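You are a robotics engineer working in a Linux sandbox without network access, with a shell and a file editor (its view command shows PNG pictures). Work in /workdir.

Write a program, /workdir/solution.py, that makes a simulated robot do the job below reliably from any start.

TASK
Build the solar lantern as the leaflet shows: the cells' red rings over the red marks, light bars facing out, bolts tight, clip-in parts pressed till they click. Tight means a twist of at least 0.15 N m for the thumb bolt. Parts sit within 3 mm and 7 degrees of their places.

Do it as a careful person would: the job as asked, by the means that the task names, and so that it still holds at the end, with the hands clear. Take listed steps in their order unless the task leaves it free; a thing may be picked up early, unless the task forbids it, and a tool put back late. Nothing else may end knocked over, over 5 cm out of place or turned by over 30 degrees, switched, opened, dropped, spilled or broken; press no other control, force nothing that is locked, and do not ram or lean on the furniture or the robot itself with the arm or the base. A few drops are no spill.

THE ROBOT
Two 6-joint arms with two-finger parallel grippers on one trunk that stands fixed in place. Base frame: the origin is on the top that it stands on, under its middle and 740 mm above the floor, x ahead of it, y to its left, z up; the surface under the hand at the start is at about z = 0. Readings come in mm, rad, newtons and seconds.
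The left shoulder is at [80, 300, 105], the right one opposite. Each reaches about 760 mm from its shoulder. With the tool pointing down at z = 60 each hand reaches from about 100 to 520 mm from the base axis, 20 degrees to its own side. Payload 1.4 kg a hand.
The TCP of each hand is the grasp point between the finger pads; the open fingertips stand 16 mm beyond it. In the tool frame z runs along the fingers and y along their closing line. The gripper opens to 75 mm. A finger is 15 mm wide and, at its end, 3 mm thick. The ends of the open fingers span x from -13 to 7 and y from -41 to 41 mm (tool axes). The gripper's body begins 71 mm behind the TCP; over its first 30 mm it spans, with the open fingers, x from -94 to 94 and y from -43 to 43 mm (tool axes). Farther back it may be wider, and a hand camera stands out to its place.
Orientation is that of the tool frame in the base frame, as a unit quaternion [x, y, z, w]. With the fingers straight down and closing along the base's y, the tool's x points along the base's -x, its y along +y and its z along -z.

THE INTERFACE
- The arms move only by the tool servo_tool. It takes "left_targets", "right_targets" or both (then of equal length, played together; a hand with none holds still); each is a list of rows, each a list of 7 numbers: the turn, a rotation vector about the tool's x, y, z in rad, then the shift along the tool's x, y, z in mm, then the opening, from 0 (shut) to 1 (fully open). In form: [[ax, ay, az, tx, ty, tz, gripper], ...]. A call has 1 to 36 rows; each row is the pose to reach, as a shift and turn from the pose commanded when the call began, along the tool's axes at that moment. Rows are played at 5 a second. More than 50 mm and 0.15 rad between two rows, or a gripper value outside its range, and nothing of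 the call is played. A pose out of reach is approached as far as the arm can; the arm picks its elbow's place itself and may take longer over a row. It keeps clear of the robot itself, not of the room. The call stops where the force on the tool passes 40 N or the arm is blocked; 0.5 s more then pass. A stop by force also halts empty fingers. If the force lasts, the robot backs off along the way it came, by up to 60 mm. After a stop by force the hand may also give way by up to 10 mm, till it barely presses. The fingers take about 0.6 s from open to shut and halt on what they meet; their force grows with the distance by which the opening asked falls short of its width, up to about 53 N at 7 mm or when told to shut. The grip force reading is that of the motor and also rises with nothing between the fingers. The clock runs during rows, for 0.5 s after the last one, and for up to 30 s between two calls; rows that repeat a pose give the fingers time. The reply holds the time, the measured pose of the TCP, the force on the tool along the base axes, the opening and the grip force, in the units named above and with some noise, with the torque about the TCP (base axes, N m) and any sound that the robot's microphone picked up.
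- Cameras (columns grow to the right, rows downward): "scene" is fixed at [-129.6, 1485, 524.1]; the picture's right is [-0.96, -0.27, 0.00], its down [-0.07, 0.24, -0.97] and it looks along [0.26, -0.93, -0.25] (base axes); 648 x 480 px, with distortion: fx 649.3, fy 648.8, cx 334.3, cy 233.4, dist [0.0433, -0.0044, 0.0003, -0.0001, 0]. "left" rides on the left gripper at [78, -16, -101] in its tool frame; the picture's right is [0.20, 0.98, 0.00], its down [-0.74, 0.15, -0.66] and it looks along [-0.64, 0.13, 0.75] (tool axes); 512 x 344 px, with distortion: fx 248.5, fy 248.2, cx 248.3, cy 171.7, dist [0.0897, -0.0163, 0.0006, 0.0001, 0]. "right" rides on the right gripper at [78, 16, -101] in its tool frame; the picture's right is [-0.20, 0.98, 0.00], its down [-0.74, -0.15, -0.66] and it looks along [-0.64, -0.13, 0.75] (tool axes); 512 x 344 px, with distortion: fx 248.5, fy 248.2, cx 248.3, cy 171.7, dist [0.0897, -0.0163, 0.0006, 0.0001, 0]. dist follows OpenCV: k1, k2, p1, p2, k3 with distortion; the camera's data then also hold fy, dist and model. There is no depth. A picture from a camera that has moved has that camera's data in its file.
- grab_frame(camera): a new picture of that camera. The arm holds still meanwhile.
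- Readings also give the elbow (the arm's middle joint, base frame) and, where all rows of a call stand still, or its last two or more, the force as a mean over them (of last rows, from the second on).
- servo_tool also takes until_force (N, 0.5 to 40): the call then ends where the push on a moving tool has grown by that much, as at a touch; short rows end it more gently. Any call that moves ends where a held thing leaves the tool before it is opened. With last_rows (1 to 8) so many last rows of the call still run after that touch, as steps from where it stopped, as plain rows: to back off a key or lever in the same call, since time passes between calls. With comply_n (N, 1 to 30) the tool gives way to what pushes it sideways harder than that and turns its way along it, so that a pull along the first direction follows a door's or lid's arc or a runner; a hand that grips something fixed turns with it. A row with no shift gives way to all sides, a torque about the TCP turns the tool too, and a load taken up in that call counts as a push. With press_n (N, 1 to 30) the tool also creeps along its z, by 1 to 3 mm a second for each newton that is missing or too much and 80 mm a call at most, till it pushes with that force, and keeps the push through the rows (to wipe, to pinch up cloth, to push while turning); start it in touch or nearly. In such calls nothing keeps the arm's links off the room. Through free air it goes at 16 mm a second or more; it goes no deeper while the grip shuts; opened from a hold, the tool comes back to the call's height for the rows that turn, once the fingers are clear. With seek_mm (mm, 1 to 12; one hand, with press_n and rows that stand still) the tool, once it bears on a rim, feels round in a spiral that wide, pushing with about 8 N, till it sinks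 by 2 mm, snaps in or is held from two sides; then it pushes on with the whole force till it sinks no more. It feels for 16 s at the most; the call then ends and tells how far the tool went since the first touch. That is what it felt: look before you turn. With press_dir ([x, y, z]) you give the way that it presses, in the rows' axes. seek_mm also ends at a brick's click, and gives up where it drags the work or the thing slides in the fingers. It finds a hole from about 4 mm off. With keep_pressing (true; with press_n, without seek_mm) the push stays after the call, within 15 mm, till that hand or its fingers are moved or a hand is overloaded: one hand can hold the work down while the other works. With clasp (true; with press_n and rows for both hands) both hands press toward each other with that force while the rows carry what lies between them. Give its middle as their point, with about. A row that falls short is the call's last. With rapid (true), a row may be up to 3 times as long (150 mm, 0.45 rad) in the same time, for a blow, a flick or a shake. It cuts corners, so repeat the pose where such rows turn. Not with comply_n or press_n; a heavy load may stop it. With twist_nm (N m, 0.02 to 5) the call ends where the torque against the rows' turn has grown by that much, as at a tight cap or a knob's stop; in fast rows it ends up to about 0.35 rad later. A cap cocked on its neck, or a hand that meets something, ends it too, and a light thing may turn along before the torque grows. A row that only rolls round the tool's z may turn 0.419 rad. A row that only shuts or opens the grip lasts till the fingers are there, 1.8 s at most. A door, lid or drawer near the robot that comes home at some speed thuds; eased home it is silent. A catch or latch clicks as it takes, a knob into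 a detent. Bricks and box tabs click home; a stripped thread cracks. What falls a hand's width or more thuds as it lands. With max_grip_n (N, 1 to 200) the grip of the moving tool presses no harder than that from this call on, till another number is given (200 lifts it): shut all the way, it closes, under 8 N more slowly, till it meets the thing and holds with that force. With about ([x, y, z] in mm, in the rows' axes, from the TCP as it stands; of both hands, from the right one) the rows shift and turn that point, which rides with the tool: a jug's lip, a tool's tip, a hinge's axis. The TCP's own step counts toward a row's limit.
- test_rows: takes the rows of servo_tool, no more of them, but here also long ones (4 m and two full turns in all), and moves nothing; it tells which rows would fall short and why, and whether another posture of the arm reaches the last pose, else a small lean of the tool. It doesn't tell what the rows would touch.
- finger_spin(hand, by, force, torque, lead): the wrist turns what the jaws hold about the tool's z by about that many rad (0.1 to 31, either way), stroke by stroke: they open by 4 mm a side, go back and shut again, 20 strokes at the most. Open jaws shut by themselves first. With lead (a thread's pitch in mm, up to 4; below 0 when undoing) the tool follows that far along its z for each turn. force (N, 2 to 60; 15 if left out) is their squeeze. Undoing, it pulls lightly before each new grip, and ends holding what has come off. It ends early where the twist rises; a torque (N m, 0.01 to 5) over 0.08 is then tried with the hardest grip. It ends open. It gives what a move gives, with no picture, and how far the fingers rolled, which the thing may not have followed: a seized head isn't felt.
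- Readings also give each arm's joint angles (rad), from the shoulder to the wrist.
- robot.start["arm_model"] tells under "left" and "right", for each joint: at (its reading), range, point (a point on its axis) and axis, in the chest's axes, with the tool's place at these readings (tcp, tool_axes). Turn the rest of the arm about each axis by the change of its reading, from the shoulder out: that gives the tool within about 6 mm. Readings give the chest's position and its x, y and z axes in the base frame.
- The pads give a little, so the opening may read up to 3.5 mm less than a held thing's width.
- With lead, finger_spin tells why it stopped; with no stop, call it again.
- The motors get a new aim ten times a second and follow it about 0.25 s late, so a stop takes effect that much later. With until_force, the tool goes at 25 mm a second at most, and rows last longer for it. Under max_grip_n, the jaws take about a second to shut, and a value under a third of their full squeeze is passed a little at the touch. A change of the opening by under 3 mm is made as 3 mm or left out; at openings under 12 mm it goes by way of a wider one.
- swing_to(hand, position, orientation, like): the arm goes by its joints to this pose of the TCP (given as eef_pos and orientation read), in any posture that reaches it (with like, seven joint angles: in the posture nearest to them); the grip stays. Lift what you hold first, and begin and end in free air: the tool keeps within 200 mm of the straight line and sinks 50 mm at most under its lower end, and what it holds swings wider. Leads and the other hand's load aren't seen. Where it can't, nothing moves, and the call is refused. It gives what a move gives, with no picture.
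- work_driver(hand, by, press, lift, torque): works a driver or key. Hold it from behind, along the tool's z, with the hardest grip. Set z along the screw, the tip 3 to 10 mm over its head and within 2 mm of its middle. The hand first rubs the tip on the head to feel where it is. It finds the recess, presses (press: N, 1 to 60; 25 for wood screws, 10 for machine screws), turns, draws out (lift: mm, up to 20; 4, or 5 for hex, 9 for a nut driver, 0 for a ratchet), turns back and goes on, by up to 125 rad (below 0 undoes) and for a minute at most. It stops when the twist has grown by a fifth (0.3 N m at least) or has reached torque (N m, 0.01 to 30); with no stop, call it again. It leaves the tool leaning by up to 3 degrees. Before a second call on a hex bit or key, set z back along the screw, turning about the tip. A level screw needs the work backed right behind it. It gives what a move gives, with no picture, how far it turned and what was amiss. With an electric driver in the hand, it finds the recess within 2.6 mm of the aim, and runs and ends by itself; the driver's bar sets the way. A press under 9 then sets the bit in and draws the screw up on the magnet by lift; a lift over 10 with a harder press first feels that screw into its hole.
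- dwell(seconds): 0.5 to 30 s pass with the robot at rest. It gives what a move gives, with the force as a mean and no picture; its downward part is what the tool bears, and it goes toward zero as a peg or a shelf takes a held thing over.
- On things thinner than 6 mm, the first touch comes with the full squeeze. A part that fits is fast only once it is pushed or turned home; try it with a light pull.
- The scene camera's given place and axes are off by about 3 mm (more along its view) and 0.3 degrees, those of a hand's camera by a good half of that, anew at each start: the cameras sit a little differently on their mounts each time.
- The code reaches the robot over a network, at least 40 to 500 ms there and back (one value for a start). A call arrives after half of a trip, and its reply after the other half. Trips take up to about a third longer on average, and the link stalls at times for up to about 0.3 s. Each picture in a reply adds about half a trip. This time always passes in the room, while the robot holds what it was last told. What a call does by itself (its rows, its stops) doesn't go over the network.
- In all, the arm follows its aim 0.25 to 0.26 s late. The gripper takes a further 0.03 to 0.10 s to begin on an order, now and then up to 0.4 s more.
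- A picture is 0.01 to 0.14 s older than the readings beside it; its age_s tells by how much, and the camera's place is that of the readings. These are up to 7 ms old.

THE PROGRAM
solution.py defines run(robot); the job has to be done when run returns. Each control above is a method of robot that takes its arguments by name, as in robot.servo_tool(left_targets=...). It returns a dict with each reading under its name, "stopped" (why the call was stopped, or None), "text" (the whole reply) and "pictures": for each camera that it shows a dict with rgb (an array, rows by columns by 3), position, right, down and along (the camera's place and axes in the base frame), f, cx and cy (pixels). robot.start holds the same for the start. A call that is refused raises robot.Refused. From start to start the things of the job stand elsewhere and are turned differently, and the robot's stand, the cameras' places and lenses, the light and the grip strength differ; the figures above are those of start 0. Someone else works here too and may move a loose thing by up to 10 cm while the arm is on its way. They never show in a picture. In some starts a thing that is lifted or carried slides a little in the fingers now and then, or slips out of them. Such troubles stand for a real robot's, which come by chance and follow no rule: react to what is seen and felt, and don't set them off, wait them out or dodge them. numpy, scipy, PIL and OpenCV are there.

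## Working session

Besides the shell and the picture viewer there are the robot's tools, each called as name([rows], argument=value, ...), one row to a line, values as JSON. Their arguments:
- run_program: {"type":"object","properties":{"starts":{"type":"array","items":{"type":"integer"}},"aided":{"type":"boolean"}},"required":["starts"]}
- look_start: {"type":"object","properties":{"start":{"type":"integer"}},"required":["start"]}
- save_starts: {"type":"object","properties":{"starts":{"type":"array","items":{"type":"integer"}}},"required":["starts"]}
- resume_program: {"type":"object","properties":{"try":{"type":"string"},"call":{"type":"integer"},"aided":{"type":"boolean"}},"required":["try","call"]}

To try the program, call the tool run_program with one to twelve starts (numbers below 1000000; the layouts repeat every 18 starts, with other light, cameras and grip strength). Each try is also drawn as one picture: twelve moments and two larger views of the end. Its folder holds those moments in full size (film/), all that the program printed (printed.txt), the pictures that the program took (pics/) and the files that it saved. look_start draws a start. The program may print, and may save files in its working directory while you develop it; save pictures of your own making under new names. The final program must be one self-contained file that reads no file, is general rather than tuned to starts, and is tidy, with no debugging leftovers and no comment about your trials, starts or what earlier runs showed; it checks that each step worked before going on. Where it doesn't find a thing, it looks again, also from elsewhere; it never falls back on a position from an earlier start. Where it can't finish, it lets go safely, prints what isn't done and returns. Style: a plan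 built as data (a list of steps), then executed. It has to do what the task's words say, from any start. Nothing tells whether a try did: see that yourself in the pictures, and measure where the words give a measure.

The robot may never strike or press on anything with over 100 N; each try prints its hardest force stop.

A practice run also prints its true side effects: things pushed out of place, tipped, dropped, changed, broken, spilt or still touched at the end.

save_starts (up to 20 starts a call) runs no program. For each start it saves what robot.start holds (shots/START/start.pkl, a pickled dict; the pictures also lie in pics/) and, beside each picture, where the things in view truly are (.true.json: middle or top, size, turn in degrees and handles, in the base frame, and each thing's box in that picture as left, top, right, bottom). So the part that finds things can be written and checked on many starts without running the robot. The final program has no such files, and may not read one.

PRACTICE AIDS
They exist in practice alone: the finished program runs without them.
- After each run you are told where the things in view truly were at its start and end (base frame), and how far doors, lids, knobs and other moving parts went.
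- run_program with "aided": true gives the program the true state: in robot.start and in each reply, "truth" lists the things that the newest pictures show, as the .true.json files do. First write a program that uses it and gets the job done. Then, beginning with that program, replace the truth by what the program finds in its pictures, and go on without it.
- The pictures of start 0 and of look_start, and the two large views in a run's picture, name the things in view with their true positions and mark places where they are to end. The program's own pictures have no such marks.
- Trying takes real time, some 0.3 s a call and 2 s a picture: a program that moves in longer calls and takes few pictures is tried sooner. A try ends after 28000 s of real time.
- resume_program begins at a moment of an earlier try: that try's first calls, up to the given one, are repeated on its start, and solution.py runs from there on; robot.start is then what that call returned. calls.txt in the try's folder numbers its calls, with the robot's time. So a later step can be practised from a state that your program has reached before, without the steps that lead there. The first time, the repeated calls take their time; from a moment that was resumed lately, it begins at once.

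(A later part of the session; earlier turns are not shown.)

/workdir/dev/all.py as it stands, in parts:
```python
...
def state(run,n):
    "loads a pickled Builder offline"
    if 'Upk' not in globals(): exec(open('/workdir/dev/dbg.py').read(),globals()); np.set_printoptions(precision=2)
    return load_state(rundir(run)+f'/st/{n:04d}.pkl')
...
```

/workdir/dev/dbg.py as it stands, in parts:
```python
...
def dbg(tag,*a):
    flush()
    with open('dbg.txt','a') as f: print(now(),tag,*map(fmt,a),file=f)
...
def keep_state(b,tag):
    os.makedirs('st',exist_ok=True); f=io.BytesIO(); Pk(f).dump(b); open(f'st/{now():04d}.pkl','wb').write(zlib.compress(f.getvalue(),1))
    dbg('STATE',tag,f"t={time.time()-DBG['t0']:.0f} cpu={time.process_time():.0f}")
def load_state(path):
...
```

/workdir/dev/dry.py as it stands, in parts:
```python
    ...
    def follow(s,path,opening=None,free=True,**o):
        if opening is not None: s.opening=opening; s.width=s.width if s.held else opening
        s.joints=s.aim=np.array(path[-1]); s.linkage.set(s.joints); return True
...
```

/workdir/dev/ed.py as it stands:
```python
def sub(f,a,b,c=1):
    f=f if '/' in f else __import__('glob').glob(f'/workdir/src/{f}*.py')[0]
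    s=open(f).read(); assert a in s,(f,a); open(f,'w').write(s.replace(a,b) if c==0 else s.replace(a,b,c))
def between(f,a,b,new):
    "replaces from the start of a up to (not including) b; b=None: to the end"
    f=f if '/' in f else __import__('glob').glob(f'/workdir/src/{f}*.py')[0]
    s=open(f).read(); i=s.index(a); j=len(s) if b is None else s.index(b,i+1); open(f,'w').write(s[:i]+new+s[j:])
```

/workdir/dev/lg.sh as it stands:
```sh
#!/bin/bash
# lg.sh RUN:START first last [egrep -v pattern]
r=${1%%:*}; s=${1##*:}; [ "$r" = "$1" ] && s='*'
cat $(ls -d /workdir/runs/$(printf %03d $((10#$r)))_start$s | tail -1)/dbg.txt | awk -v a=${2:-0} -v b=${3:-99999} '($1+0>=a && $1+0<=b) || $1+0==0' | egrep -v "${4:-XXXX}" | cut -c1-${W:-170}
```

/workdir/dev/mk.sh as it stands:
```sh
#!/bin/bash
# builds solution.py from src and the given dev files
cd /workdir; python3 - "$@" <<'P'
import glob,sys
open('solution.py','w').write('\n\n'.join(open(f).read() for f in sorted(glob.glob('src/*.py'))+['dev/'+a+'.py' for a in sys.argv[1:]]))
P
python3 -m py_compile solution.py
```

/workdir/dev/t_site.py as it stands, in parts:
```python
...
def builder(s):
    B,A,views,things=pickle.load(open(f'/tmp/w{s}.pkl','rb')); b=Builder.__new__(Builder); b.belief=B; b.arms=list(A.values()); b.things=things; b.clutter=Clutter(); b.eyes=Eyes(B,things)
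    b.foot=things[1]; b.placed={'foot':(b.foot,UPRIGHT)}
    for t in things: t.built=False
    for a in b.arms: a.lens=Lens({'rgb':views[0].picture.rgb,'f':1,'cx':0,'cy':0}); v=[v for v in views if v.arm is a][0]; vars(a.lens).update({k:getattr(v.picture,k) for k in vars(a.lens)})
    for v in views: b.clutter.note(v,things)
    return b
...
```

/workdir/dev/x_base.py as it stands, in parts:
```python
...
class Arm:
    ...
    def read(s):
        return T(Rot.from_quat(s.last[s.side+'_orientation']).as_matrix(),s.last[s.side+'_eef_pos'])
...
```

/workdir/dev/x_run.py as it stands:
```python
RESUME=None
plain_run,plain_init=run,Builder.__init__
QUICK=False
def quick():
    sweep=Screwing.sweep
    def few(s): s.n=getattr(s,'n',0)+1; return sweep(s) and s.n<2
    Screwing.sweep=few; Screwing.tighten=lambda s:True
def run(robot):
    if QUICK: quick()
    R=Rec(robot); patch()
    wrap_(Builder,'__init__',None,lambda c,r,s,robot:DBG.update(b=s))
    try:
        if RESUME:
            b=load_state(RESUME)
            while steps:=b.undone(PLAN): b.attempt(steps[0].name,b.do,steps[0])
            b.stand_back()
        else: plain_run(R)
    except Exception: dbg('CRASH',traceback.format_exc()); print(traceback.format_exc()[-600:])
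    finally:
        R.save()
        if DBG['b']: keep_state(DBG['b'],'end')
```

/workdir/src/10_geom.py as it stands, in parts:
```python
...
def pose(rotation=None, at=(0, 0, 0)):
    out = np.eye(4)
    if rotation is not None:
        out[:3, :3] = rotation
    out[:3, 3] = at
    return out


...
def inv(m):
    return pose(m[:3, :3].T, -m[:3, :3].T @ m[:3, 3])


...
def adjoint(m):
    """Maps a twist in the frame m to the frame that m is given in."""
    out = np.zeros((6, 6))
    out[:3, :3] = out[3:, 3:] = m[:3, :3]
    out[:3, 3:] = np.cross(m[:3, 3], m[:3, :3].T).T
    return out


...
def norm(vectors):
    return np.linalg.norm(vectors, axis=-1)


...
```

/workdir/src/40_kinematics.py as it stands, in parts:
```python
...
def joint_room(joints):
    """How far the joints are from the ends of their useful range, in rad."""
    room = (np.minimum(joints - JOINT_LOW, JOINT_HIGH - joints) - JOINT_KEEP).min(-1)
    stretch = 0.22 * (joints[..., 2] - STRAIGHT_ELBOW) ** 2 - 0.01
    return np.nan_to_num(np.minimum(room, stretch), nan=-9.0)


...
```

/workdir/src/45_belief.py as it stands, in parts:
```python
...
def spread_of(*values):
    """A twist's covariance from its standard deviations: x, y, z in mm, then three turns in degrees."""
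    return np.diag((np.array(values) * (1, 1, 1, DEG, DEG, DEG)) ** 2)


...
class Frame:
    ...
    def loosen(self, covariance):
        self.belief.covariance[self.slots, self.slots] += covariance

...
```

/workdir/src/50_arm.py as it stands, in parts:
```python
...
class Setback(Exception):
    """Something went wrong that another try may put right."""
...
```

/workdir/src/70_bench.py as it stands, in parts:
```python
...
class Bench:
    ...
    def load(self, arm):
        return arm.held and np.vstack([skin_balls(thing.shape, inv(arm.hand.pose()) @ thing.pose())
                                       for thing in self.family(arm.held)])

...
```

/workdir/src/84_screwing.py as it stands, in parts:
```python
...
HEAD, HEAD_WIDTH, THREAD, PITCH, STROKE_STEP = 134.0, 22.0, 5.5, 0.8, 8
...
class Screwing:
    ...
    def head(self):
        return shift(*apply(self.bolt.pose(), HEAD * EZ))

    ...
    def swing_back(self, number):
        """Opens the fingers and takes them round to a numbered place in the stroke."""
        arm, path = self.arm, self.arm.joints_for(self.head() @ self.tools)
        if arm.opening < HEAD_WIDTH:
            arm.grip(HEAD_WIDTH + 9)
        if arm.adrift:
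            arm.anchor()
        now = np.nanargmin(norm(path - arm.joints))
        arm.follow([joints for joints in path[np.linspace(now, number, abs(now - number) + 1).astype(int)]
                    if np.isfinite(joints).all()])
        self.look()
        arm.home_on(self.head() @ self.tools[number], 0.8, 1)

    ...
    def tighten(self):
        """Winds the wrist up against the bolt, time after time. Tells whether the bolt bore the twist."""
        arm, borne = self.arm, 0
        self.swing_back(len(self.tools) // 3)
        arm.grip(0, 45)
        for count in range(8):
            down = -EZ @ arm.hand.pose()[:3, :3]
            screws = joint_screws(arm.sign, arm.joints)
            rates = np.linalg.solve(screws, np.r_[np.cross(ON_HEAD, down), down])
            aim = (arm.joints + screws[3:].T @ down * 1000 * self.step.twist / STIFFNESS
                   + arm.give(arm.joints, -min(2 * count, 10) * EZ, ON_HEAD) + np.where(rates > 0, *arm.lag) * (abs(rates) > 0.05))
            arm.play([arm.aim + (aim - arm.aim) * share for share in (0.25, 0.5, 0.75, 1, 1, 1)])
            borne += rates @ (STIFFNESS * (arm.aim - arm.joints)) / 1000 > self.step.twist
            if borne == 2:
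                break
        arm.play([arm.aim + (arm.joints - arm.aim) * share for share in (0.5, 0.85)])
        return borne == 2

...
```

View /tmp/a.png

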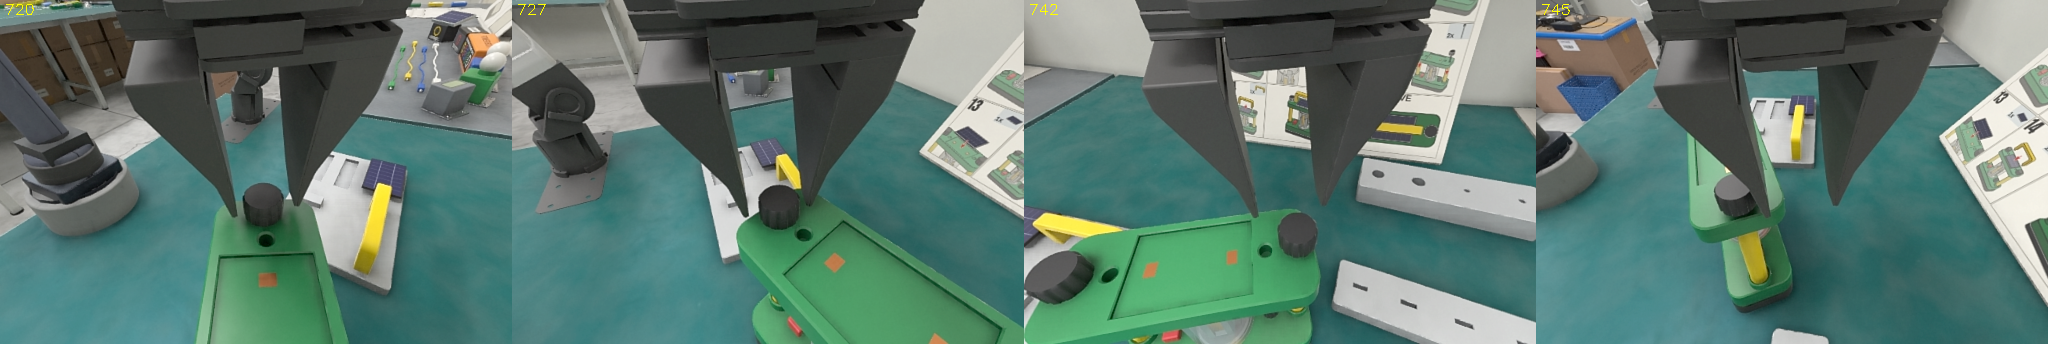

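```bash
cd /workdir; python3 - <<'P'
import pickle
L=pickle.load(open('runs/027_start35/log.pkl','rb'))
for n,name,kw,r in L:
    if 840<=n<=860 and name!='grab_frame': print(n,name,r.get('right_eef_pos'),r.get('right_gripper_width'),r.get('right_joint angles'),len(kw.get('right_targets',[])),r['stopped'], [l for l in r['text'].split('\n') if 'joints allow' in l][:1])
P
sed -n 60,207p src/50_arm.py
```

```text
840 servo_tool [169.6, -185.6, 152.5] 30.7 [0.716, -0.445, 0.0, 2.04, 1.422, 1.7, 0.967] 4 None ["right joints allow a turn about the tool's z of: [1.047, -3.491]"]
841 swing_to [169.7, -186.0, 152.7] 30.7 [0.714, -0.445, 0.0, 2.039, 1.424, 1.702, 0.965] 0 None []
842 servo_tool [164.6, -191.0, 152.1] 30.7 [0.836, -0.447, 0.0, 2.042, 1.433, 1.403, -0.84] 21 None ["right joints allow a turn about the tool's z of: [3.316, -1.222]"]
844 servo_tool [170.5, -179.6, 151.9] 30.7 [0.843, -0.452, 0.0, 2.046, 1.381, 1.388, -0.857] 2 None ["right joints allow a turn about the tool's z of: [3.316, -1.222]"]
845 servo_tool [166.5, -179.8, 152.6] 19.5 [0.846, -0.461, 0.0, 2.049, 1.388, 1.375, -0.859] 4 None ["right joints allow a turn about the tool's z of: [3.316, -1.222]"]
846 servo_tool [176.4, -186.8, 153.3] 19.0 [0.714, -0.447, 0.0, 2.037, 1.405, 1.726, 0.941] 19 None ["right joints allow a turn about the tool's z of: [1.047, -3.491]"]
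847 servo_tool [175.5, -185.4, 152.8] 31.2 [0.714, -0.442, 0.0, 2.037, 1.405, 1.719, 0.953] 4 None ["right joints allow a turn about the tool's z of: [1.047, -3.491]"]
848 swing_to [175.9, -185.9, 153.0] 31.2 [0.716, -0.442, 0.0, 2.037, 1.407, 1.724, 0.951] 0 None []
849 servo_tool [163.7, -192.6, 151.8] 30.9 [0.843, -0.45, 0.0, 2.046, 1.436, 1.412, -0.84] 20 None ["right joints allow a turn about the tool's z of: [3.316, -1.222]"]
851 servo_tool [164.3, -192.4, 151.8] 30.9 [0.834, -0.454, 0.0, 2.047, 1.433, 1.403, -0.85] 2 None ["right joints allow a turn about the tool's z of: [3.316, -1.222]"]
852 servo_tool [167.7, -190.2, 151.6] 21.0 [0.834, -0.454, 0.0, 2.047, 1.417, 1.41, -0.859] 4 None ["right joints allow a turn about the tool's z of: [3.316, -1.222]"]
853 servo_tool [165.9, -187.1, 152.6] 20.9 [0.728, -0.454, 0.0, 2.044, 1.433, 1.702, 0.958] 20 None ["right joints allow a turn about the tool's z of: [1.047, -3.491]"]
854 servo_tool [164.0, -188.4, 152.9] 30.7 [0.728, -0.454, 0.0, 2.042, 1.443, 1.702, 0.963] 4 None ["right joints allow a turn about the tool's z of: [1.047, -3.491]"]
855 swing_to [164.1, -191.4, 153.0] 30.8 [0.728, -0.454, 0.0, 2.042, 1.452, 1.714, 0.962] 0 None []
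856 servo_tool [163.6, -191.9, 151.6] 30.7 [0.846, -0.447, 0.0, 2.044, 1.436, 1.412, -0.836] 20 None ["right joints allow a turn about the tool's z of: [3.316, -1.222]"]
858 servo_tool [169.5, -174.3, 152.6] 30.9 [0.852, -0.45, 0.0, 2.042, 1.368, 1.374, -0.848] 2 None ["right joints allow a turn about the tool's z of: [3.316, -1.222]"]
859 servo_tool [170.8, -169.6, 153.2] 0.0 [0.85, -0.45, 0.0, 2.042, 1.351, 1.356, -0.855] 4 None ["right joints allow a turn about the tool's z of: [3.316, -1.222]"]
860 servo_tool [170.7, -169.6, 153.2] 0.0 [0.85, -0.45, 0.0, 2.042, 1.351, 1.356, -0.853] 1 None ["right joints allow a turn about the tool's z of: [3.316, -1.222]"]
        true = solve_joints(self.sign, inv(self.stand.local) @ tools @ inv(self.hand.local))
        return true - self.linkage.bend(true - self.linkage.errors[:6])

    def settle(self, joints=None):
        """Tells the belief where the arm is; the farther it went, the less is known of its local error."""
        joints = self.joints if joints is None else joints
        if joints is self.linkage.settled is self.linkage.joints:
            return
        share = np.exp(-0.5 * (norm(joints - self.linkage.settled) / 0.5) ** 2)
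        self.hand.local = step_of(share * twist_of(self.hand.local))
        self.hand.fade(share)
        self.hand.loosen((1 - share ** 2) * WANDER)
        self.linkage.settled = joints
        self.linkage.set(joints)

    def take_reading(self, reply):
        joints = np.array(reply[self.side + '_joint angles'])[REAL_JOINTS]
        told = pose(Rotation.from_quat(reply[self.side + '_orientation']).as_matrix(), reply[self.side + '_eef_pos'])
        weight = 1 / np.array([0.06, 0.06, 0.06, 0.0006, 0.0006, 0.0006])
        screws = joint_screws(self.sign, joints) * weight[:, None]
        miss = twist_of(inv(self.read_pose(joints)) @ told) * weight
        self.joints = joints + np.linalg.solve(screws.T @ screws + np.eye(6) / 0.0003 ** 2, screws.T @ miss)
        self.linkage.set(self.joints)
        self.width = reply[self.side + '_gripper_width']
        self.force = np.array(reply.get(self.side + '_mean force') or reply[self.side + '_contact_force'])

    def order(self, control, **arguments):
        """Makes a call that moves this arm."""
        reply = getattr(self.robot, control)(**arguments)
        for arm in (self, self.other):
            if arm.side + '_joint angles' in reply:
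                arm.take_reading(reply)
        self.clicks += bool(re.search('heard.*(snap|click)', reply['text']))
        if reply['stopped']:
            for arm in (self, self.other):
                arm.aim, arm.adrift = arm.joints, True
        elif 'out of reach' in reply['text'] and control == 'servo_tool':
            self.aim, self.adrift = self.joints, True
            self.anchor()
        if self.held and (self.width < max(self.held_width - 4, 0.4 * self.held_width) or 'left the tool' in reply['text']):
            self.give_up()
        return reply

    def give_up(self):
        """What has slipped out and come to rest may still stand between the fingers."""
        part, self.held = self.held, None
        part.lose()
        self.grip(0)
        if self.width > 0.8:
            self.grip(self.width + 16)
            self.slide_to(self.hand.pose() @ shift(z=-self.move.back), 10)
        raise Setback(f'the {part.kind} slipped out of the fingers')

    def play(self, aims, opening=None, **options):
        """Commands the joints through these aims, five a second. Tells whether all were played."""
        self.opening = self.opening if opening is None else float(np.clip(opening, 0, FULL_OPENING))
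        rows, last = [], self.aim
        for aim in aims:
            step = twist_of(inv(self.read_pose(last)) @ self.read_pose(aim))
            count = 1 + int(max(norm(step[:3]) / 46, norm(step[3:]) / 0.14))
            rows += list(np.linspace(last, aim, count + 1)[1:])
            last = aim
        for first in range(0, len(rows), 36):
            part = np.array(rows[first:first + 36])
            steps = [twist_of(step) for step in inv(self.read_pose(self.aim)) @ self.read_pose(part)]
            targets = [[*step[3:].tolist(), *step[:3].tolist(), self.opening / FULL_OPENING] for step in steps]
            self.aim = aim = part[-1]
            self.order('servo_tool', **{self.side + '_targets': targets}, **options)
            if self.aim is not aim:
                return False
        return True

    def anchor(self):
        """Makes the commanded pose known again."""
        tool = self.read_pose(self.joints)
        joints = self.joints
        try:
            self.order('swing_to', hand=self.side, position=tool[:3, 3].tolist(), like=np.insert(joints, 2, 0).tolist(),
                       orientation=Rotation.from_matrix(tool[:3, :3]).as_quat().tolist())
        except self.robot.Refused:
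            return
        self.aim, self.adrift = joints, False

    def led(self, path):
        """The aims that make the joints follow a path in spite of their friction."""
        aims, place, aim = [], self.joints, self.aim
        for joints in path:
            moving = np.abs(joints - place) > 0.02 * DEG
            aim = np.where(moving, joints + np.where(joints > place, *self.lag), aim)
            place = np.where(moving, joints, place)
            aims.append(aim)
        return aims

    def follow(self, path, opening=None, free=True, **options):
        """Goes through these joint readings. In free air it learns how far the joints lag."""
        travel = path[-1] - ([self.joints] + list(path))[max(0, len(path) - 4)]
        aims = self.led(path)
        done = self.play(aims + aims[-1:], opening, **options)
        if done and free and np.abs(self.aim - self.joints).max() > 1.6 * DEG:
            self.adrift = True
        elif done and free:
            rows = np.array([travel > 0.5 * DEG, travel < -0.5 * DEG])
            self.lag = self.lag + 0.5 * rows * np.clip(self.aim - self.joints - self.lag, -0.5 * DEG, 0.5 * DEG)
        return done

    def joint_line(self, corners, pace=34.0):
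        """Rows along straight lines in joint space, about pace mm apart and shorter at the end."""
        path = []
        for start, end in zip(corners, corners[1:]):
            tools = self.read_pose(np.linspace(start, end, 9))
            steps = np.array([twist_of(inv(a) @ b) for a, b in zip(tools, tools[1:])])
            length = 8 * max(norm(steps[:, :3]).max(), 300 * norm(steps[:, 3:]).max())
            path += list(np.linspace(start, end, 2 + int(length / pace))[1:])
        return eased(corners[0], path)

    def straight_line(self, start, end, pace):
        """Rows along a straight line between two tool poses."""
        step = twist_of(inv(start) @ end)
        count = 1 + int(max(norm(step[:3]), 300 * norm(step[3:])) / pace)
        return list(self.joints_for(np.array([blend(start, end, (k + 1) / count) for k in range(count)])))

    def slide_to(self, tool, pace=15.0, **more):
        path = [joints for joints in self.straight_line(self.hand.pose(), tool, pace) if joint_room(joints) > -0.025]
        return bool(path) and self.follow(eased(self.joints, path), **more)

    def home_on(self, tool, within=0.7, tries=3):
        """Creeps up to a pose in free air."""
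        for _ in range(tries):
            miss = self.joints_for(tool) - self.joints
            if not norm(self.hand.pose()[:3, 3] - tool[:3, 3]) > within or not np.isfinite(miss).all():
                break
            against = miss * (self.aim - self.joints) < 0
            across = np.where(miss > 0, *self.lag) * 0.8 - (self.aim - self.joints)
            step = miss + across * against * (np.abs(miss) > 0.06 * DEG)
            self.play([self.aim + 0.6 * step, self.aim + step])

    def give(self, joints, force, point):
        """How far the joints' springs must be wound up to push with a force at a point in the tool's frame."""
        push = force @ self.pose_at(joints)[:3, :3]
        return joint_screws(self.sign, joints).T @ np.r_[push, np.cross(point, push)] / STIFFNESS

    def grip(self, opening, force=200):
        self.play([self.aim] * 4, opening, max_grip_n=force)


def eased(start, path):
    before = ([start] + path)[-2]
    return path[:-1] + [before + share * (path[-1] - before) for share in (0.7, 1.0)]
```

```bash
cd /workdir; python3 - <<'P'
exec(open('dev/ed.py').read())
sub('84_',"""        if arm.opening < HEAD_WIDTH:
""","""        if not joint_room(path).min() > -0.003:
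            raise Setback('the lantern has crept out of reach')
        if arm.opening < HEAD_WIDTH:
""")
sub('84_',"""        now = np.nanargmin(norm(path - arm.joints))
        arm.follow([joints for joints in path[np.linspace(now, number, abs(now - number) + 1).astype(int)]
                    if np.isfinite(joints).all()])
""","""        now = np.argmin(norm(path - arm.joints))
        arm.follow(list(path[np.linspace(now, number, abs(now - number) + 1).astype(int)]))
""")
sub('84_',"""        arm, borne = self.arm, 0
""","""        arm, foot, borne = self.arm, self.builder.foot, 0
        pivot = adjoint(inv(foot.pose()) @ self.head())
        foot.loosen(pivot @ spread_of(1, 1, 0, 0, 0, 5) @ pivot.T)  # the lantern may have turned with the bolt
""")
sub('/workdir/dev/dbg.py',"""cpu={time.process_time():.0f}")""","""cpu={time.process_time():.0f} mb={__import__('resource').getrusage(0).ru_maxrss//1024}")""")
sub('/workdir/dev/x_run.py',"QUICK=False","QUICK=True")
P
grep -n "def joint_room" -A4 src/40*; dev/mk.sh dbg x_run; cp -r src bak/src_028; df -h /workdir | tail -1
```

```text
60:def joint_room(joints):
61-    """How far the joints are from the ends of their useful range, in rad."""
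62-    room = (np.minimum(joints - JOINT_LOW, JOINT_HIGH - joints) - JOINT_KEEP).min(-1)
63-    stretch = 0.22 * (joints[..., 2] - STRAIGHT_ELBOW) ** 2 - 0.01
64-    return np.nan_to_num(np.minimum(room, stretch), nan=-9.0)
/dev/vda        252G  8.0G   74G  10% /
```

run_program(starts=[20,23,26,27,18,19,25,28,30,31,33,34], aided=true)

```text
start 20: the simulator could not run this start; take another

start 23: the simulator could not run this start; take another

start 26: the simulator could not run this start; take another

start 27: the simulator could not run this start; take another

start 18: the program ran to its end; ended at 2014 s after 900 calls; force stops 0; side effects: none; picture: runs/028_start18/film.png
truly, at the start (base frame, mm): lantern foot middle [282.0, 14.0, 10.0], turned 174.0 degrees; dimmer board middle [207.0, 176.0, 37.0], turned -122.0 degrees; lantern deck middle [415.0, 238.0, 20.0], turned -84.0 degrees; lamp core middle [410.0, 117.0, 19.0], turned -119.0 degrees; light bar middle [373.0, -101.0, 29.0], turned -95.0 degrees; light bar middle [369.0, -143.0, 29.0], turned -95.0 degrees; light bar middle [365.0, -185.0, 29.0], turned -95.0 degrees; light bar middle [361.0, -227.0, 29.0], turned -95.0 degrees; lantern globe middle [196.0, -213.0, 37.0], turned -172.0 degrees; lantern pillar middle [452.0, -160.0, 54.0], turned -83.0 degrees; lantern pillar middle [459.0, -208.0, 54.0], turned -83.0 degrees; lantern roof middle [501.0, 213.0, 8.0], turned -92.0 degrees; lantern cell middle [235.0, 248.0, 16.0], turned -122.0 degrees; lantern cell middle [265.0, 229.0, 16.0], turned 58.0 degrees; dimmer knob middle [149.0, 37.0, 8.0], turned -57.0 degrees; port stopper middle [264.0, -134.0, 6.0], turned 24.0 degrees
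truly, at the end (base frame, mm): lantern foot middle [343.0, 28.0, 10.0], turned 162.0 degrees; lantern deck middle [342.0, 28.0, 35.0], turned 162.0 degrees; lamp core middle [342.0, 28.0, 59.0], turned -108.0 degrees; light bar middle [346.0, 38.0, 70.0], turned 162.0 degrees; light bar middle [332.0, 31.0, 70.0], turned -108.0 degrees; light bar middle [339.0, 17.0, 70.0], turned -18.0 degrees; light bar middle [353.0, 24.0, 70.0], turned 72.0 degrees; lantern globe middle [342.0, 28.0, 72.0], turned -120.0 degrees; mirror disc middle [342.0, 28.0, 109.0], turned -66.0 degrees; lantern pillar middle [399.0, 9.0, 79.0], turned -33.0 degrees; lantern pillar middle [285.0, 46.0, 79.0], turned -32.0 degrees; lantern roof middle [343.0, 27.0, 126.0], turned -18.0 degrees; dimmer knob middle [306.0, 39.0, 44.0], turned -34.0 degrees; port stopper middle [378.0, 16.0, 37.0], turned 161.0 degrees; thumb bolt middle [400.0, 9.0, 81.0], turned 73.0 degrees; thumb bolt middle [286.0, 46.0, 81.0], turned 101.0 degrees
port stopper: the stopper is not where it was; trying again
port stopper: the fingers did not get hold of the stopper; trying again
port stopper: the fingers did not get hold of the stopper; trying again
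port stopper: the fingers did not get hold of the stopper; trying again
The lantern is built.

start 19: the program ran to its end; ended at 2025 s after 954 calls; force stops 0; side effects: none; picture: runs/028_start19/film.png
truly, at the start (base frame, mm): lantern foot middle [282.0, -100.0, 10.0], turned 101.0 degrees; dimmer board middle [260.0, 216.0, 37.0], turned -95.0 degrees; lantern deck middle [423.0, 264.0, 20.0], turned -80.0 degrees; lamp core middle [207.0, -171.0, 19.0], turned 76.0 degrees; light bar middle [367.0, -120.0, 29.0], turned -90.0 degrees; light bar middle [367.0, -162.0, 29.0], turned -90.0 degrees; light bar middle [367.0, -204.0, 29.0], turned -90.0 degrees; light bar middle [367.0, -246.0, 29.0], turned -90.0 degrees; mirror disc middle [359.0, -319.0, 9.0], turned 177.0 degrees; lantern pillar middle [437.0, -100.0, 54.0], turned -80.0 degrees; lantern pillar middle [445.0, -147.0, 54.0], turned -80.0 degrees; lantern roof middle [510.0, 188.0, 8.0], turned -92.0 degrees; lantern cell middle [252.0, 293.0, 16.0], turned -95.0 degrees; lantern cell middle [288.0, 290.0, 16.0], turned 85.0 degrees; dimmer knob middle [277.0, -280.0, 8.0], turned 42.0 degrees; port stopper middle [208.0, -18.0, 6.0], turned -86.0 degrees
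truly, at the end (base frame, mm): lantern foot middle [388.0, -9.0, 10.0], turned 161.0 degrees; lantern deck middle [388.0, -9.0, 35.0], turned 161.0 degrees; lamp core middle [389.0, -9.0, 59.0], turned 161.0 degrees; light bar middle [392.0, 2.0, 70.0], turned 161.0 degrees; light bar middle [378.0, -5.0, 70.0], turned -109.0 degrees; light bar middle [385.0, -19.0, 70.0], turned -19.0 degrees; light bar middle [399.0, -12.0, 70.0], turned 71.0 degrees; lantern globe middle [389.0, -9.0, 72.0], turned 127.0 degrees; mirror disc middle [389.0, -9.0, 109.0], turned -109.0 degrees; lantern pillar middle [445.0, -28.0, 79.0], turned -35.0 degrees; lantern pillar middle [332.0, 11.0, 79.0], turned -94.0 degrees; lantern roof middle [388.0, -9.0, 126.0], turned -19.0 degrees; dimmer knob middle [352.0, 4.0, 44.0], turned 133.0 degrees; port stopper middle [424.0, -22.0, 37.0], turned -19.0 degrees; thumb bolt middle [445.0, -29.0, 81.0], turned 103.0 degrees; thumb bolt middle [331.0, 11.0, 81.0], turned 54.0 degrees
deck: the deck does not lie in the fingers as planned; trying again
deck: the deck does not lie in the fingers as planned; trying again
port stopper: the stopper does not lie in the fingers as planned; trying again
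thumb bolt 1: the bolt does not go in; trying again
The lantern is built.

start 25: the program ran to its end; ended at 1532 s after 802 calls; force stops 0; side effects: none; picture: runs/028_start25/film.png
truly, at the start (base frame, mm): lantern foot middle [270.0, -19.0, 10.0], turned -6.0 degrees; dimmer board middle [265.0, 194.0, 37.0], turned -90.0 degrees; lantern deck middle [413.0, 129.0, 20.0], turned -84.0 degrees; lamp core middle [540.0, -279.0, 19.0], turned -22.0 degrees; light bar middle [290.0, -105.0, 29.0], turned -76.0 degrees; light bar middle [300.0, -146.0, 29.0], turned -76.0 degrees; light bar middle [310.0, -187.0, 29.0], turned -76.0 degrees; light bar middle [320.0, -228.0, 29.0], turned -76.0 degrees; lantern globe middle [415.0, -10.0, 37.0], turned -49.0 degrees; mirror disc middle [135.0, -224.0, 9.0], turned 174.0 degrees; lantern pillar middle [441.0, -111.0, 54.0], turned -92.0 degrees; lantern pillar middle [439.0, -159.0, 54.0], turned -92.0 degrees; lantern roof middle [506.0, 229.0, 8.0], turned -88.0 degrees; lantern cell middle [251.0, 270.0, 16.0], turned -90.0 degrees; lantern cell middle [287.0, 270.0, 16.0], turned 90.0 degrees; dimmer knob middle [377.0, -90.0, 8.0], turned 74.0 degrees
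truly, at the end (base frame, mm): lantern foot middle [294.0, 56.0, 10.0], turned -2.0 degrees; lantern deck middle [294.0, 55.0, 35.0], turned -2.0 degrees; lamp core middle [293.0, 55.0, 59.0], turned -93.0 degrees; light bar middle [304.0, 55.0, 70.0], turned 87.0 degrees; light bar middle [293.0, 66.0, 70.0], turned 177.0 degrees; light bar middle [282.0, 56.0, 70.0], turned -92.0 degrees; lantern globe middle [293.0, 55.0, 72.0], turned -56.0 degrees; mirror disc middle [293.0, 55.0, 109.0], turned 113.0 degrees; lantern pillar middle [234.0, 58.0, 79.0], turned -17.0 degrees; lantern pillar middle [354.0, 53.0, 79.0], turned -138.0 degrees; lantern roof middle [293.0, 56.0, 126.0], turned 177.0 degrees; dimmer knob middle [331.0, 54.0, 44.0], turned 97.0 degrees; port stopper middle [256.0, 57.0, 37.0], turned 178.0 degrees; thumb bolt middle [234.0, 58.0, 81.0], turned -6.0 degrees; thumb bolt middle [354.0, 53.0, 81.0], turned 26.0 degrees; wide solar panel middle [293.0, 56.0, 133.0], turned -2.0 degrees
port stopper: the stopper is not where it was; trying again
The lantern is built.

start 28: the simulator could not run this start; take another

start 30: the simulator could not run this start; take another

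start 31: the program ran to its end; ended at 1855 s after 802 calls; force stops 0; side effects: none; picture: runs/028_start31/film.png
truly, at the start (base frame, mm): lantern foot middle [275.0, 298.0, 10.0], turned -97.0 degrees; dimmer board middle [220.0, 474.0, 37.0], turned -91.0 degrees; lantern deck middle [376.0, 469.0, 20.0], turned -92.0 degrees; lamp core middle [141.0, 108.0, 19.0], turned -8.0 degrees; light bar middle [307.0, 113.0, 29.0], turned -88.0 degrees; light bar middle [308.0, 72.0, 29.0], turned -88.0 degrees; light bar middle [310.0, 30.0, 29.0], turned -88.0 degrees; light bar middle [311.0, -12.0, 29.0], turned -88.0 degrees; lantern globe middle [171.0, 207.0, 37.0], turned -83.0 degrees; mirror disc middle [130.0, -29.0, 9.0], turned -23.0 degrees; lantern pillar middle [429.0, 207.0, 54.0], turned -86.0 degrees; lantern pillar middle [432.0, 159.0, 54.0], turned -86.0 degrees; lantern roof middle [453.0, 442.0, 8.0], turned -92.0 degrees; lantern cell middle [243.0, 550.0, 16.0], turned 89.0 degrees; dimmer knob middle [174.0, 357.0, 8.0], turned 76.0 degrees; port stopper middle [247.0, 184.0, 6.0], turned -180.0 degrees
truly, at the end (base frame, mm): lantern foot middle [314.0, 223.0, 10.0], turned 139.0 degrees; lantern deck middle [314.0, 224.0, 35.0], turned 139.0 degrees; lamp core middle [314.0, 224.0, 59.0], turned 50.0 degrees; light bar middle [321.0, 232.0, 70.0], turned 140.0 degrees; light bar middle [306.0, 230.0, 70.0], turned -130.0 degrees; light bar middle [307.0, 215.0, 70.0], turned -40.0 degrees; lantern globe middle [314.0, 224.0, 72.0], turned -23.0 degrees; mirror disc middle [314.0, 224.0, 109.0], turned -41.0 degrees; lantern pillar middle [360.0, 185.0, 79.0], turned -115.0 degrees; lantern pillar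 middle [268.0, 263.0, 79.0], turned -29.0 degrees; lantern roof middle [314.0, 224.0, 126.0], turned 139.0 degrees; dimmer knob middle [285.0, 248.0, 44.0], turned -54.0 degrees; port stopper middle [343.0, 199.0, 37.0], turned 138.0 degrees; thumb bolt middle [359.0, 184.0, 81.0], turned 5.0 degrees; thumb bolt middle [268.0, 263.0, 81.0], turned 2.0 degrees; wide solar panel middle [314.0, 224.0, 133.0], turned 140.0 degrees
handle: the handle is not where it was; trying again
The lantern is built.

start 33: the simulator could not run this start; take another

start 34: the simulator could not run this start; take another
```

```bash
cd /workdir; ls -d runs/028*; for d in runs/028*; do echo $d $(ls $d | tr '\n' ' '); grep STATE $d/dbg.txt 2>/dev/null| tail -1; done; free -m; ps aux --sort=-rss | head -5 | cut -c1-150
```

```text
runs/028_start18
runs/028_start19
runs/028_start20
runs/028_start23
runs/028_start25
runs/028_start26
runs/028_start27
runs/028_start28
runs/028_start30
runs/028_start31
runs/028_start33
runs/028_start34
runs/028_start18 calls.txt dbg.txt film film.png log.pkl ov pics printed.txt solution.py st
900 STATE end t=3095 cpu=406 mb=373
runs/028_start19 calls.txt dbg.txt film film.png log.pkl ov pics printed.txt solution.py st
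954 STATE end t=3264 cpu=334 mb=381
runs/028_start20 dbg.txt pics printed.txt solution.py
runs/028_start23 pics printed.txt solution.py
runs/028_start25 calls.txt dbg.txt film film.png log.pkl ov pics printed.txt solution.py st
802 STATE end t=2837 cpu=344 mb=398
runs/028_start26 dbg.txt pics printed.txt solution.py
runs/028_start27 dbg.txt pics printed.txt solution.py
runs/028_start28 pics printed.txt solution.py
runs/028_start30 dbg.txt pics printed.txt solution.py
runs/028_start31 calls.txt dbg.txt film film.png log.pkl ov pics printed.txt solution.py st
802 STATE end t=3018 cpu=452 mb=454
runs/028_start33 dbg.txt pics printed.txt solution.py
runs/028_start34 dbg.txt pics printed.txt solution.py
               total        used        free      shared  buff/cache   available
Mem:            3984         358        3517          13         349        3626
Swap:              0           0           0
USER       PID %CPU %MEM    VSZ   RSS TTY      STAT START   TIME COMMAND
root         1  0.7  0.3  67452 15508 ?        S<Ll Dec25   5:04 /process_api --firecracker-init --addr 0.0.0.0:2024 --max-ws-buffer-size 32768 --bloc
agent     4823  0.0  0.1   7112  4228 ?        R    09:50   0:00 ps aux --sort=-rss
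agent     4825  0.0  0.0   7696  3340 ?        S    09:50   0:00 cut -c1-150
```

```bash
cd /workdir; for s in 20 23 26 27 28 30 33 34; do echo "== $s pics $(ls runs/028_start$s/pics | wc -l)"; tail -n 3 runs/028_start$s/printed.txt | cut -c1-200; tail -n 2 runs/028_start$s/dbg.txt 2>/dev/null | cut -c1-120; ls -l --time-style=full-iso runs/028_start$s/pics | tail -1 | cut -c30-; done; for s in 18 19 25 31; do grep STATE runs/028_start$s/dbg.txt | sed -n '1p;2p;6p;12p'; done
```

```text
== 20 pics 34
34 find roof True true [501.0, 150.0, 8.0] yaw -88.0 tilt 0 (belief [500.8 141.7  8. ] 91) on foot [124.6 -134.8  8. ] 
34 find tray True no truth 
24 1970-01-01 00:00:00.000000000 +0000 041_right.png
== 23 pics 34
23 1970-01-01 00:00:00.000000000 +0000 041_right.png
== 26 pics 34
34 find roof True true [506.0, 191.0, 8.0] yaw -88.0 tilt 0 (belief [500.8 201.3  8. ] 92) on foot [-351.5 -310.5  8. ] 
34 find tray True no truth 
11 1970-01-01 00:00:00.000000000 +0000 042_right.png
== 27 pics 34
34 find roof True true [558.0, 497.0, 8.0] yaw -70.0 tilt 0 (belief [565.6 505.8  8. ] 110) on foot [-99.1 -260.4  8. ] 
34 find tray True no truth 
09 1970-01-01 00:00:00.000000000 +0000 042_right.png
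== 28 pics 34
14 1970-01-01 00:00:00.000000000 +0000 042_right.png
== 30 pics 34
34 find roof True true [499.0, 228.0, 8.0] yaw -89.0 tilt 0 (belief [509.6 225.7  8. ] 90) on foot [284.6 359.  8. ] 
34 find tray True no truth 
04 1970-01-01 00:00:00.000000000 +0000 041_right.png
== 33 pics 34
34 find foot True true [366.0, 94.0, 10.0] yaw -130.0 tilt 0 (belief [357.9 91.7 10. ] -130) 
34 find roof True true [501.0, 274.0, 8.0] yaw -92.0 tilt 0 (belief [492.1 267.5  8. ] 87) on foot [-224.7 -12.3  8. ] 
47 1970-01-01 00:00:00.000000000 +0000 042_right.png
== 34 pics 34
34 find roof True true [502.0, 172.0, 8.0] yaw -92.0 tilt 0 (belief [499.5 167.9  8. ] 87) on foot [-350.8 -209.5  8. ] 
34 find tray True no truth 
57 1970-01-01 00:00:00.000000000 +0000 042_right.png
34 STATE before standing the foot t=1344 cpu=128 mb=373
52 STATE before first cell t=1499 cpu=182 mb=373
158 STATE before port stopper t=1663 cpu=200 mb=373
385 STATE before lamp core t=2123 cpu=305 mb=373
34 STATE before standing the foot t=1352 cpu=129 mb=381
52 STATE before first cell t=1499 cpu=185 mb=381
173 STATE before deck t=1668 cpu=209 mb=381
362 STATE before light bar 1 t=2022 cpu=246 mb=381
34 STATE before standing the foot t=1365 cpu=133 mb=398
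53 STATE before first cell t=1505 cpu=189 mb=398
198 STATE before port stopper t=1698 cpu=213 mb=398
375 STATE before light bar 3 t=2043 cpu=271 mb=398
34 STATE before standing the foot t=1382 cpu=138 mb=416
86 STATE before first cell t=1654 cpu=263 mb=454
196 STATE before port stopper t=1840 cpu=285 mb=454
413 STATE before light bar 4 t=2235 cpu=356 mb=454
```

```bash
cd /workdir; sed -n 20,93p src/30_vision.py; n=$(grep "STATE before port stopper" runs/028_start18/dbg.txt | head -1 | cut -d' ' -f1); W=200 dev/lg.sh 28:18 $n 360 | grep -v "see . foot\|peck"
```

```text
        self.centre = np.array([data['cx'], data['cy']])
        self.dist = np.array(data.get('dist', np.zeros(5)), float)

    def project(self, points):
        """Pixels of points that are given in the camera's frame."""
        x, y = np.moveaxis(points[..., :2] / np.maximum(points[..., 2:], 1.0), -1, 0)
        k1, k2, p1, p2, _ = self.dist
        square = np.minimum(x * x + y * y, 2.5)
        gain = 1 + square * (k1 + k2 * square)
        bent = (x * gain + 2 * p1 * x * y + p2 * (square + 2 * x * x),
                y * gain + 2 * p2 * x * y + p1 * (square + 2 * y * y))
        return np.stack(bent, -1) * self.focal + self.centre

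    def rays(self, pixels):
        matrix = np.diag(np.r_[self.focal, 1.0])
        matrix[:2, 2] = self.centre
        flat = cv2.undistortPoints(np.asarray(pixels, float).reshape(-1, 1, 2), matrix, self.dist)[:, 0]
        return unit(np.c_[flat, np.ones(len(flat))])

    def shows(self, pixels, margin=0):
        return ((pixels > margin) & (pixels < self.size - 1 - margin)).all(-1)

    def at(self, image, pixels):
        spots = np.clip(np.rint(pixels).astype(int), 0, self.size - 1)
        return image[spots[..., 1], spots[..., 0]]

    def silhouette(self, shape, seen, grown=0):
        """A mask that covers each solid of a shape."""
        mask = np.zeros(self.size[::-1], np.uint8)
        for solid in shape.solids:
            corners = apply(seen, solid.corners())
            points = np.linspace(corners[:, None], corners[None], 5).reshape(-1, 3)
            points = points[points[:, 2] > 0.4 * norm(points)]
            if len(points):
                cv2.fillConvexPoly(mask, cv2.convexHull(np.rint(self.project(points)).astype(np.int32)), 1)
        return cv2.dilate(mask, np.ones((2 * grown + 1,) * 2)) > 0


class Picture(Lens):
    def __init__(self, data):
        super().__init__(data)
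        self.rgb = np.asarray(data['rgb'], np.float32)
        self.slopes, self.blurs = {}, {}
        self.hidden = np.zeros(self.rgb.shape[:2], bool)

    def tints(self):
        return tint(cv2.GaussianBlur(self.rgb, (0, 0), 0.7))

    def paints(self):
        """For each pixel, the number of the nearest colour of the palette."""
        return np.argmin([norm(self.tints - tint(np.array(colour))) for colour in PALETTE.values()], 0)

    def painted(self, name):
        return self.paints == list(PALETTE).index(name)

    def soft(self, blur):
        if blur not in self.blurs:
            self.blurs[blur] = cv2.GaussianBlur(self.rgb, (0, 0), blur)
        return self.blurs[blur]

    def slope(self, blur):
        """Colour gradients along x and y, scaled so that any clear edge has a length near 1."""
        if blur not in self.slopes:
            soft = self.soft(blur)
            both = np.dstack([cv2.Sobel(soft, -1, 1, 0, scale=1 / 8), cv2.Sobel(soft, -1, 0, 1, scale=1 / 8)])
            power = (both ** 2).sum(2)
            level = np.sqrt(cv2.GaussianBlur(power, (0, 0), 1.5 * blur) + power)
            self.slopes[blur] = both * (~self.hidden / (0.7 * level + 6.0 / blur))[..., None]
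        return self.slopes[blur]


def lookup(image, pixels, way=cv2.INTER_LINEAR):
158 misfit [0.69 0.21]  true [343.0, 29.0, 35.0] yaw 161.0 tilt 0 (belief [347.9 23.3 34.4] 160) on foot [0. -0. 35.]
158 STATE before port stopper t=1663 cpu=200 mb=373
158 relay stopper True
158 NO RELAY
158 giving left c9.8 w20 | lean 6 x0 o38 c3.1 | -
158 take stopper left c9.8 w20 | lean 6 x0 o38 c3.1 | - no truth
161 see l stopper 0.00
161 SETBACK the stopper is not where it was
161 STATE before port stopper t=1677 cpu=210 mb=373
161 LOCATE stopper [265.2 -139.7  5.8] no truth
181 find stopper True true [262.0, -234.0, 6.0] yaw 21.0 tilt 90 (belief [261.5 -242.1  5.8] -94) on foot [-9. 275.  6.] [-1. 0. 0.]
183 find stopper True true [262.0, -234.0, 6.0] yaw 21.0 tilt 90 (belief [260.9 -241.7  5.8] -130) on foot [-9. 275.  6.] [-1. 0. 0.]
183 relay stopper True
183 NO RELAY
183 giving right c6.2 w20 | lean 3 x0 o38 c1.3 | -
183 take stopper right c6.2 w20 | lean 3 x0 o38 c1.3 | - true [262.0, -234.0, 6.0] yaw 21.0 tilt 90 (belief [260.9 -241.7  5.8] -130) on foot [-9. 275.  6.]
186 see r stopper 0.75 [-0.3 -1.5 -1.1 0.4 0.1 0. ]
192 see r stopper 0.65
192 held w 18.9 true [262.0, -234.0, 27.0] yaw 21.0 tilt 90 (belief [261. -240.3  27.2] -1) on foot [-9. 275. 27.]
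192 hand over right 16 True
196 see r stopper 0.60
195 see l stopper 0.82 [-0.9 3.2 0.9 -0.3 -1. -0.3]
196 take stopper left c10.1 w12 | lean 70 x0 o30 c2.1 | lean 12 x0 o15 c4.8 no truth
198 see l stopper 0.87 [-1.4 -0.2 0.1 0.  0. -0.1]
207 SETBACK the fingers did not get hold of the stopper
207 STATE before port stopper t=1796 cpu=248 mb=373
207 put aside right stopper
207 lay down right c4.4 w20 | - | lean 3 x0 o32 c4.4 [284. -85.1 17.6]
210 see r stopper 0.74
216 see r stopper 0.76 [0.  0.7 -1.2 0.1 0.  0. ]
216 relay stopper True
216 NO RELAY
216 giving left c6.6 w20 | lean 3 x0 o38 c1.6 | -
216 take stopper left c6.6 w20 | lean 3 x0 o38 c1.6 | - no truth
219 see l stopper 0.79 [0. -2.6 1.6 -0.3 0.1 -0. ]
227 see l stopper 0.72 [-0.7 -0.1 -0.9 -0.1 1.4 -0.1]
227 held w 18.9 true [283.0, -77.0, 24.0] yaw -70.0 tilt 89 (belief [286.6 -82.1 25.2] -4) on foot [22.2 119.8 24. ]
227 hand over left 24 True
231 see l stopper 0.72
230 see r stopper 0.77 [-2.9 -2.  0.9 0.3 -0.5 -0.1]
231 take stopper right c10.5 w12 | lean 65 x0 o30 c2.5 | lean 12 x0 o15 c4.9 true [464.0, 2.0, 93.0] yaw 106.0 tilt 55 (belief [468.3 -4.6 93.7] -75) on foot [-123.2 -13.9  93. ]
233 see r stopper 0.84 [2.4 0.8 1.9 0.1 0.3 0.1]
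242 SETBACK the fingers did not get hold of the stopper
242 STATE before port stopper t=1868 cpu=263 mb=373
242 put aside left stopper
242 lay down left c2.2 w20 | - | lean 3 x4 o32 c2.2 [342.7 320.6 20.7]
244 see l stopper 0.77
250 see l stopper 0.77
250 relay stopper True
250 NO RELAY
250 giving left c6.2 w20 | lean 3 x0 o38 c1.3 | -
250 take stopper left c6.2 w20 | lean 3 x0 o38 c1.3 | - true [335.0, 328.0, 6.0] yaw 61.0 tilt 90 (belief [343.9 324.7  5.8] 68) on foot [104.9 -280.1  6. ]
252 see l stopper 0.77
260 see l stopper 0.77
260 held w 18.9 true [335.0, 328.0, 28.0] yaw 93.0 tilt 90 (belief [343.7 324.  27.6] 72) on foot [104.9 -280.1  28. ]
260 hand over left 24 True
265 see l stopper 0.67
264 see r stopper 0.78 [-2.2 -2.1 1.7 -0. -0.5 -0.3]
265 take stopper right c10.2 w12 | lean 82 x0 o30 c2.3 | lean 12 x0 o15 c4.8 true [379.0, 164.0, 87.0] yaw 108.0 tilt 75 (belief [384.3 156.8 87.6] -72) on foot [ 9.9 -139.4  87. ]
267 see r stopper 0.75 [1.5 -1.2 -0.9 1.  0.2 0.3]
276 SETBACK the fingers did not get hold of the stopper
276 STATE before port stopper t=1939 cpu=280 mb=373
276 put aside left stopper
276 lay down left c4.9 w20 | - | lean 4 x0 o32 c4.9 [348.2 321.3 17.7]
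278 see l stopper 0.60
284 see l stopper 0.75
284 relay stopper True
284 NO RELAY
284 giving left c7.0 w20 | lean 18 x0 o38 c1.3 | -
284 take stopper left c7.0 w20 | lean 18 x0 o38 c1.3 | - true [340.0, 328.0, 6.0] yaw 92.0 tilt 90 (belief [348.6 324.8  5.8] 123) on foot [100.2 -281.7  6. ]
286 see l stopper 0.70
295 see l stopper 0.77 [0.1 -0.4 1.4 0.6 -1. -0.5]
295 held w 18.9 true [338.0, 328.0, 28.0] yaw 168.0 tilt 90 (belief [346.4 323.2 26.6] -112) on foot [102.1 -281.1  28. ]
295 hand over left 24 True
300 see l stopper 0.91
299 see r stopper 0.90 [-4.7 0.1 -0.4 -0.1 7.8 0.4]
300 take stopper right c9.8 w12 | lean 82 x0 o30 c1.8 | lean 12 x0 o15 c4.9 true [466.0, 2.0, 96.0] yaw 128.0 tilt 68 (belief [468.7 -5.8 97. ] -45) on foot [-125.1 -14.5  96. ]
302 see r stopper 0.92 [0.3 1.4 -0.2 -0.1 -0.2 0.6]
314 see r stopper 0.54
314 held w 10.9 true [466.0, 2.0, 97.0] yaw 133.0 tilt 71 (belief [470.  -6.8 98.1] -46) on foot [-125.1 -14.5  97. ]
321 insert doubt 0.45
323 felt [0.  0.1 -0.1 0. -0. -0. ]
338 release [-0.8 1.1 2.4 0.3 0.1 -0.9]
339 # heard: snap
340 push 22 [-0.7 0.2 -2.2]
343 clicked
343 STATE before dimmer knob t=2053 cpu=298 mb=373
343 take knob left c4.6 w15 | lean 6 x0 o33 c1.0 | lean 6 x0 o27 c0.9 true [149.0, 37.0, 8.0] yaw -57.0 tilt 0 (belief [152.  33.8  7.5] 8) on foot [186.  55.6  8. ]
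345 see l knob 0.69 [0.4 -1.5 -0.  0.  0.  9.2]
353 see l knob 0.81
353 held w 15.0 true [148.0, 38.0, 28.0] yaw -58.0 tilt 0 (belief [153.4 33.2 28.4] 17) on foot [187.3 55.  28. ]
```

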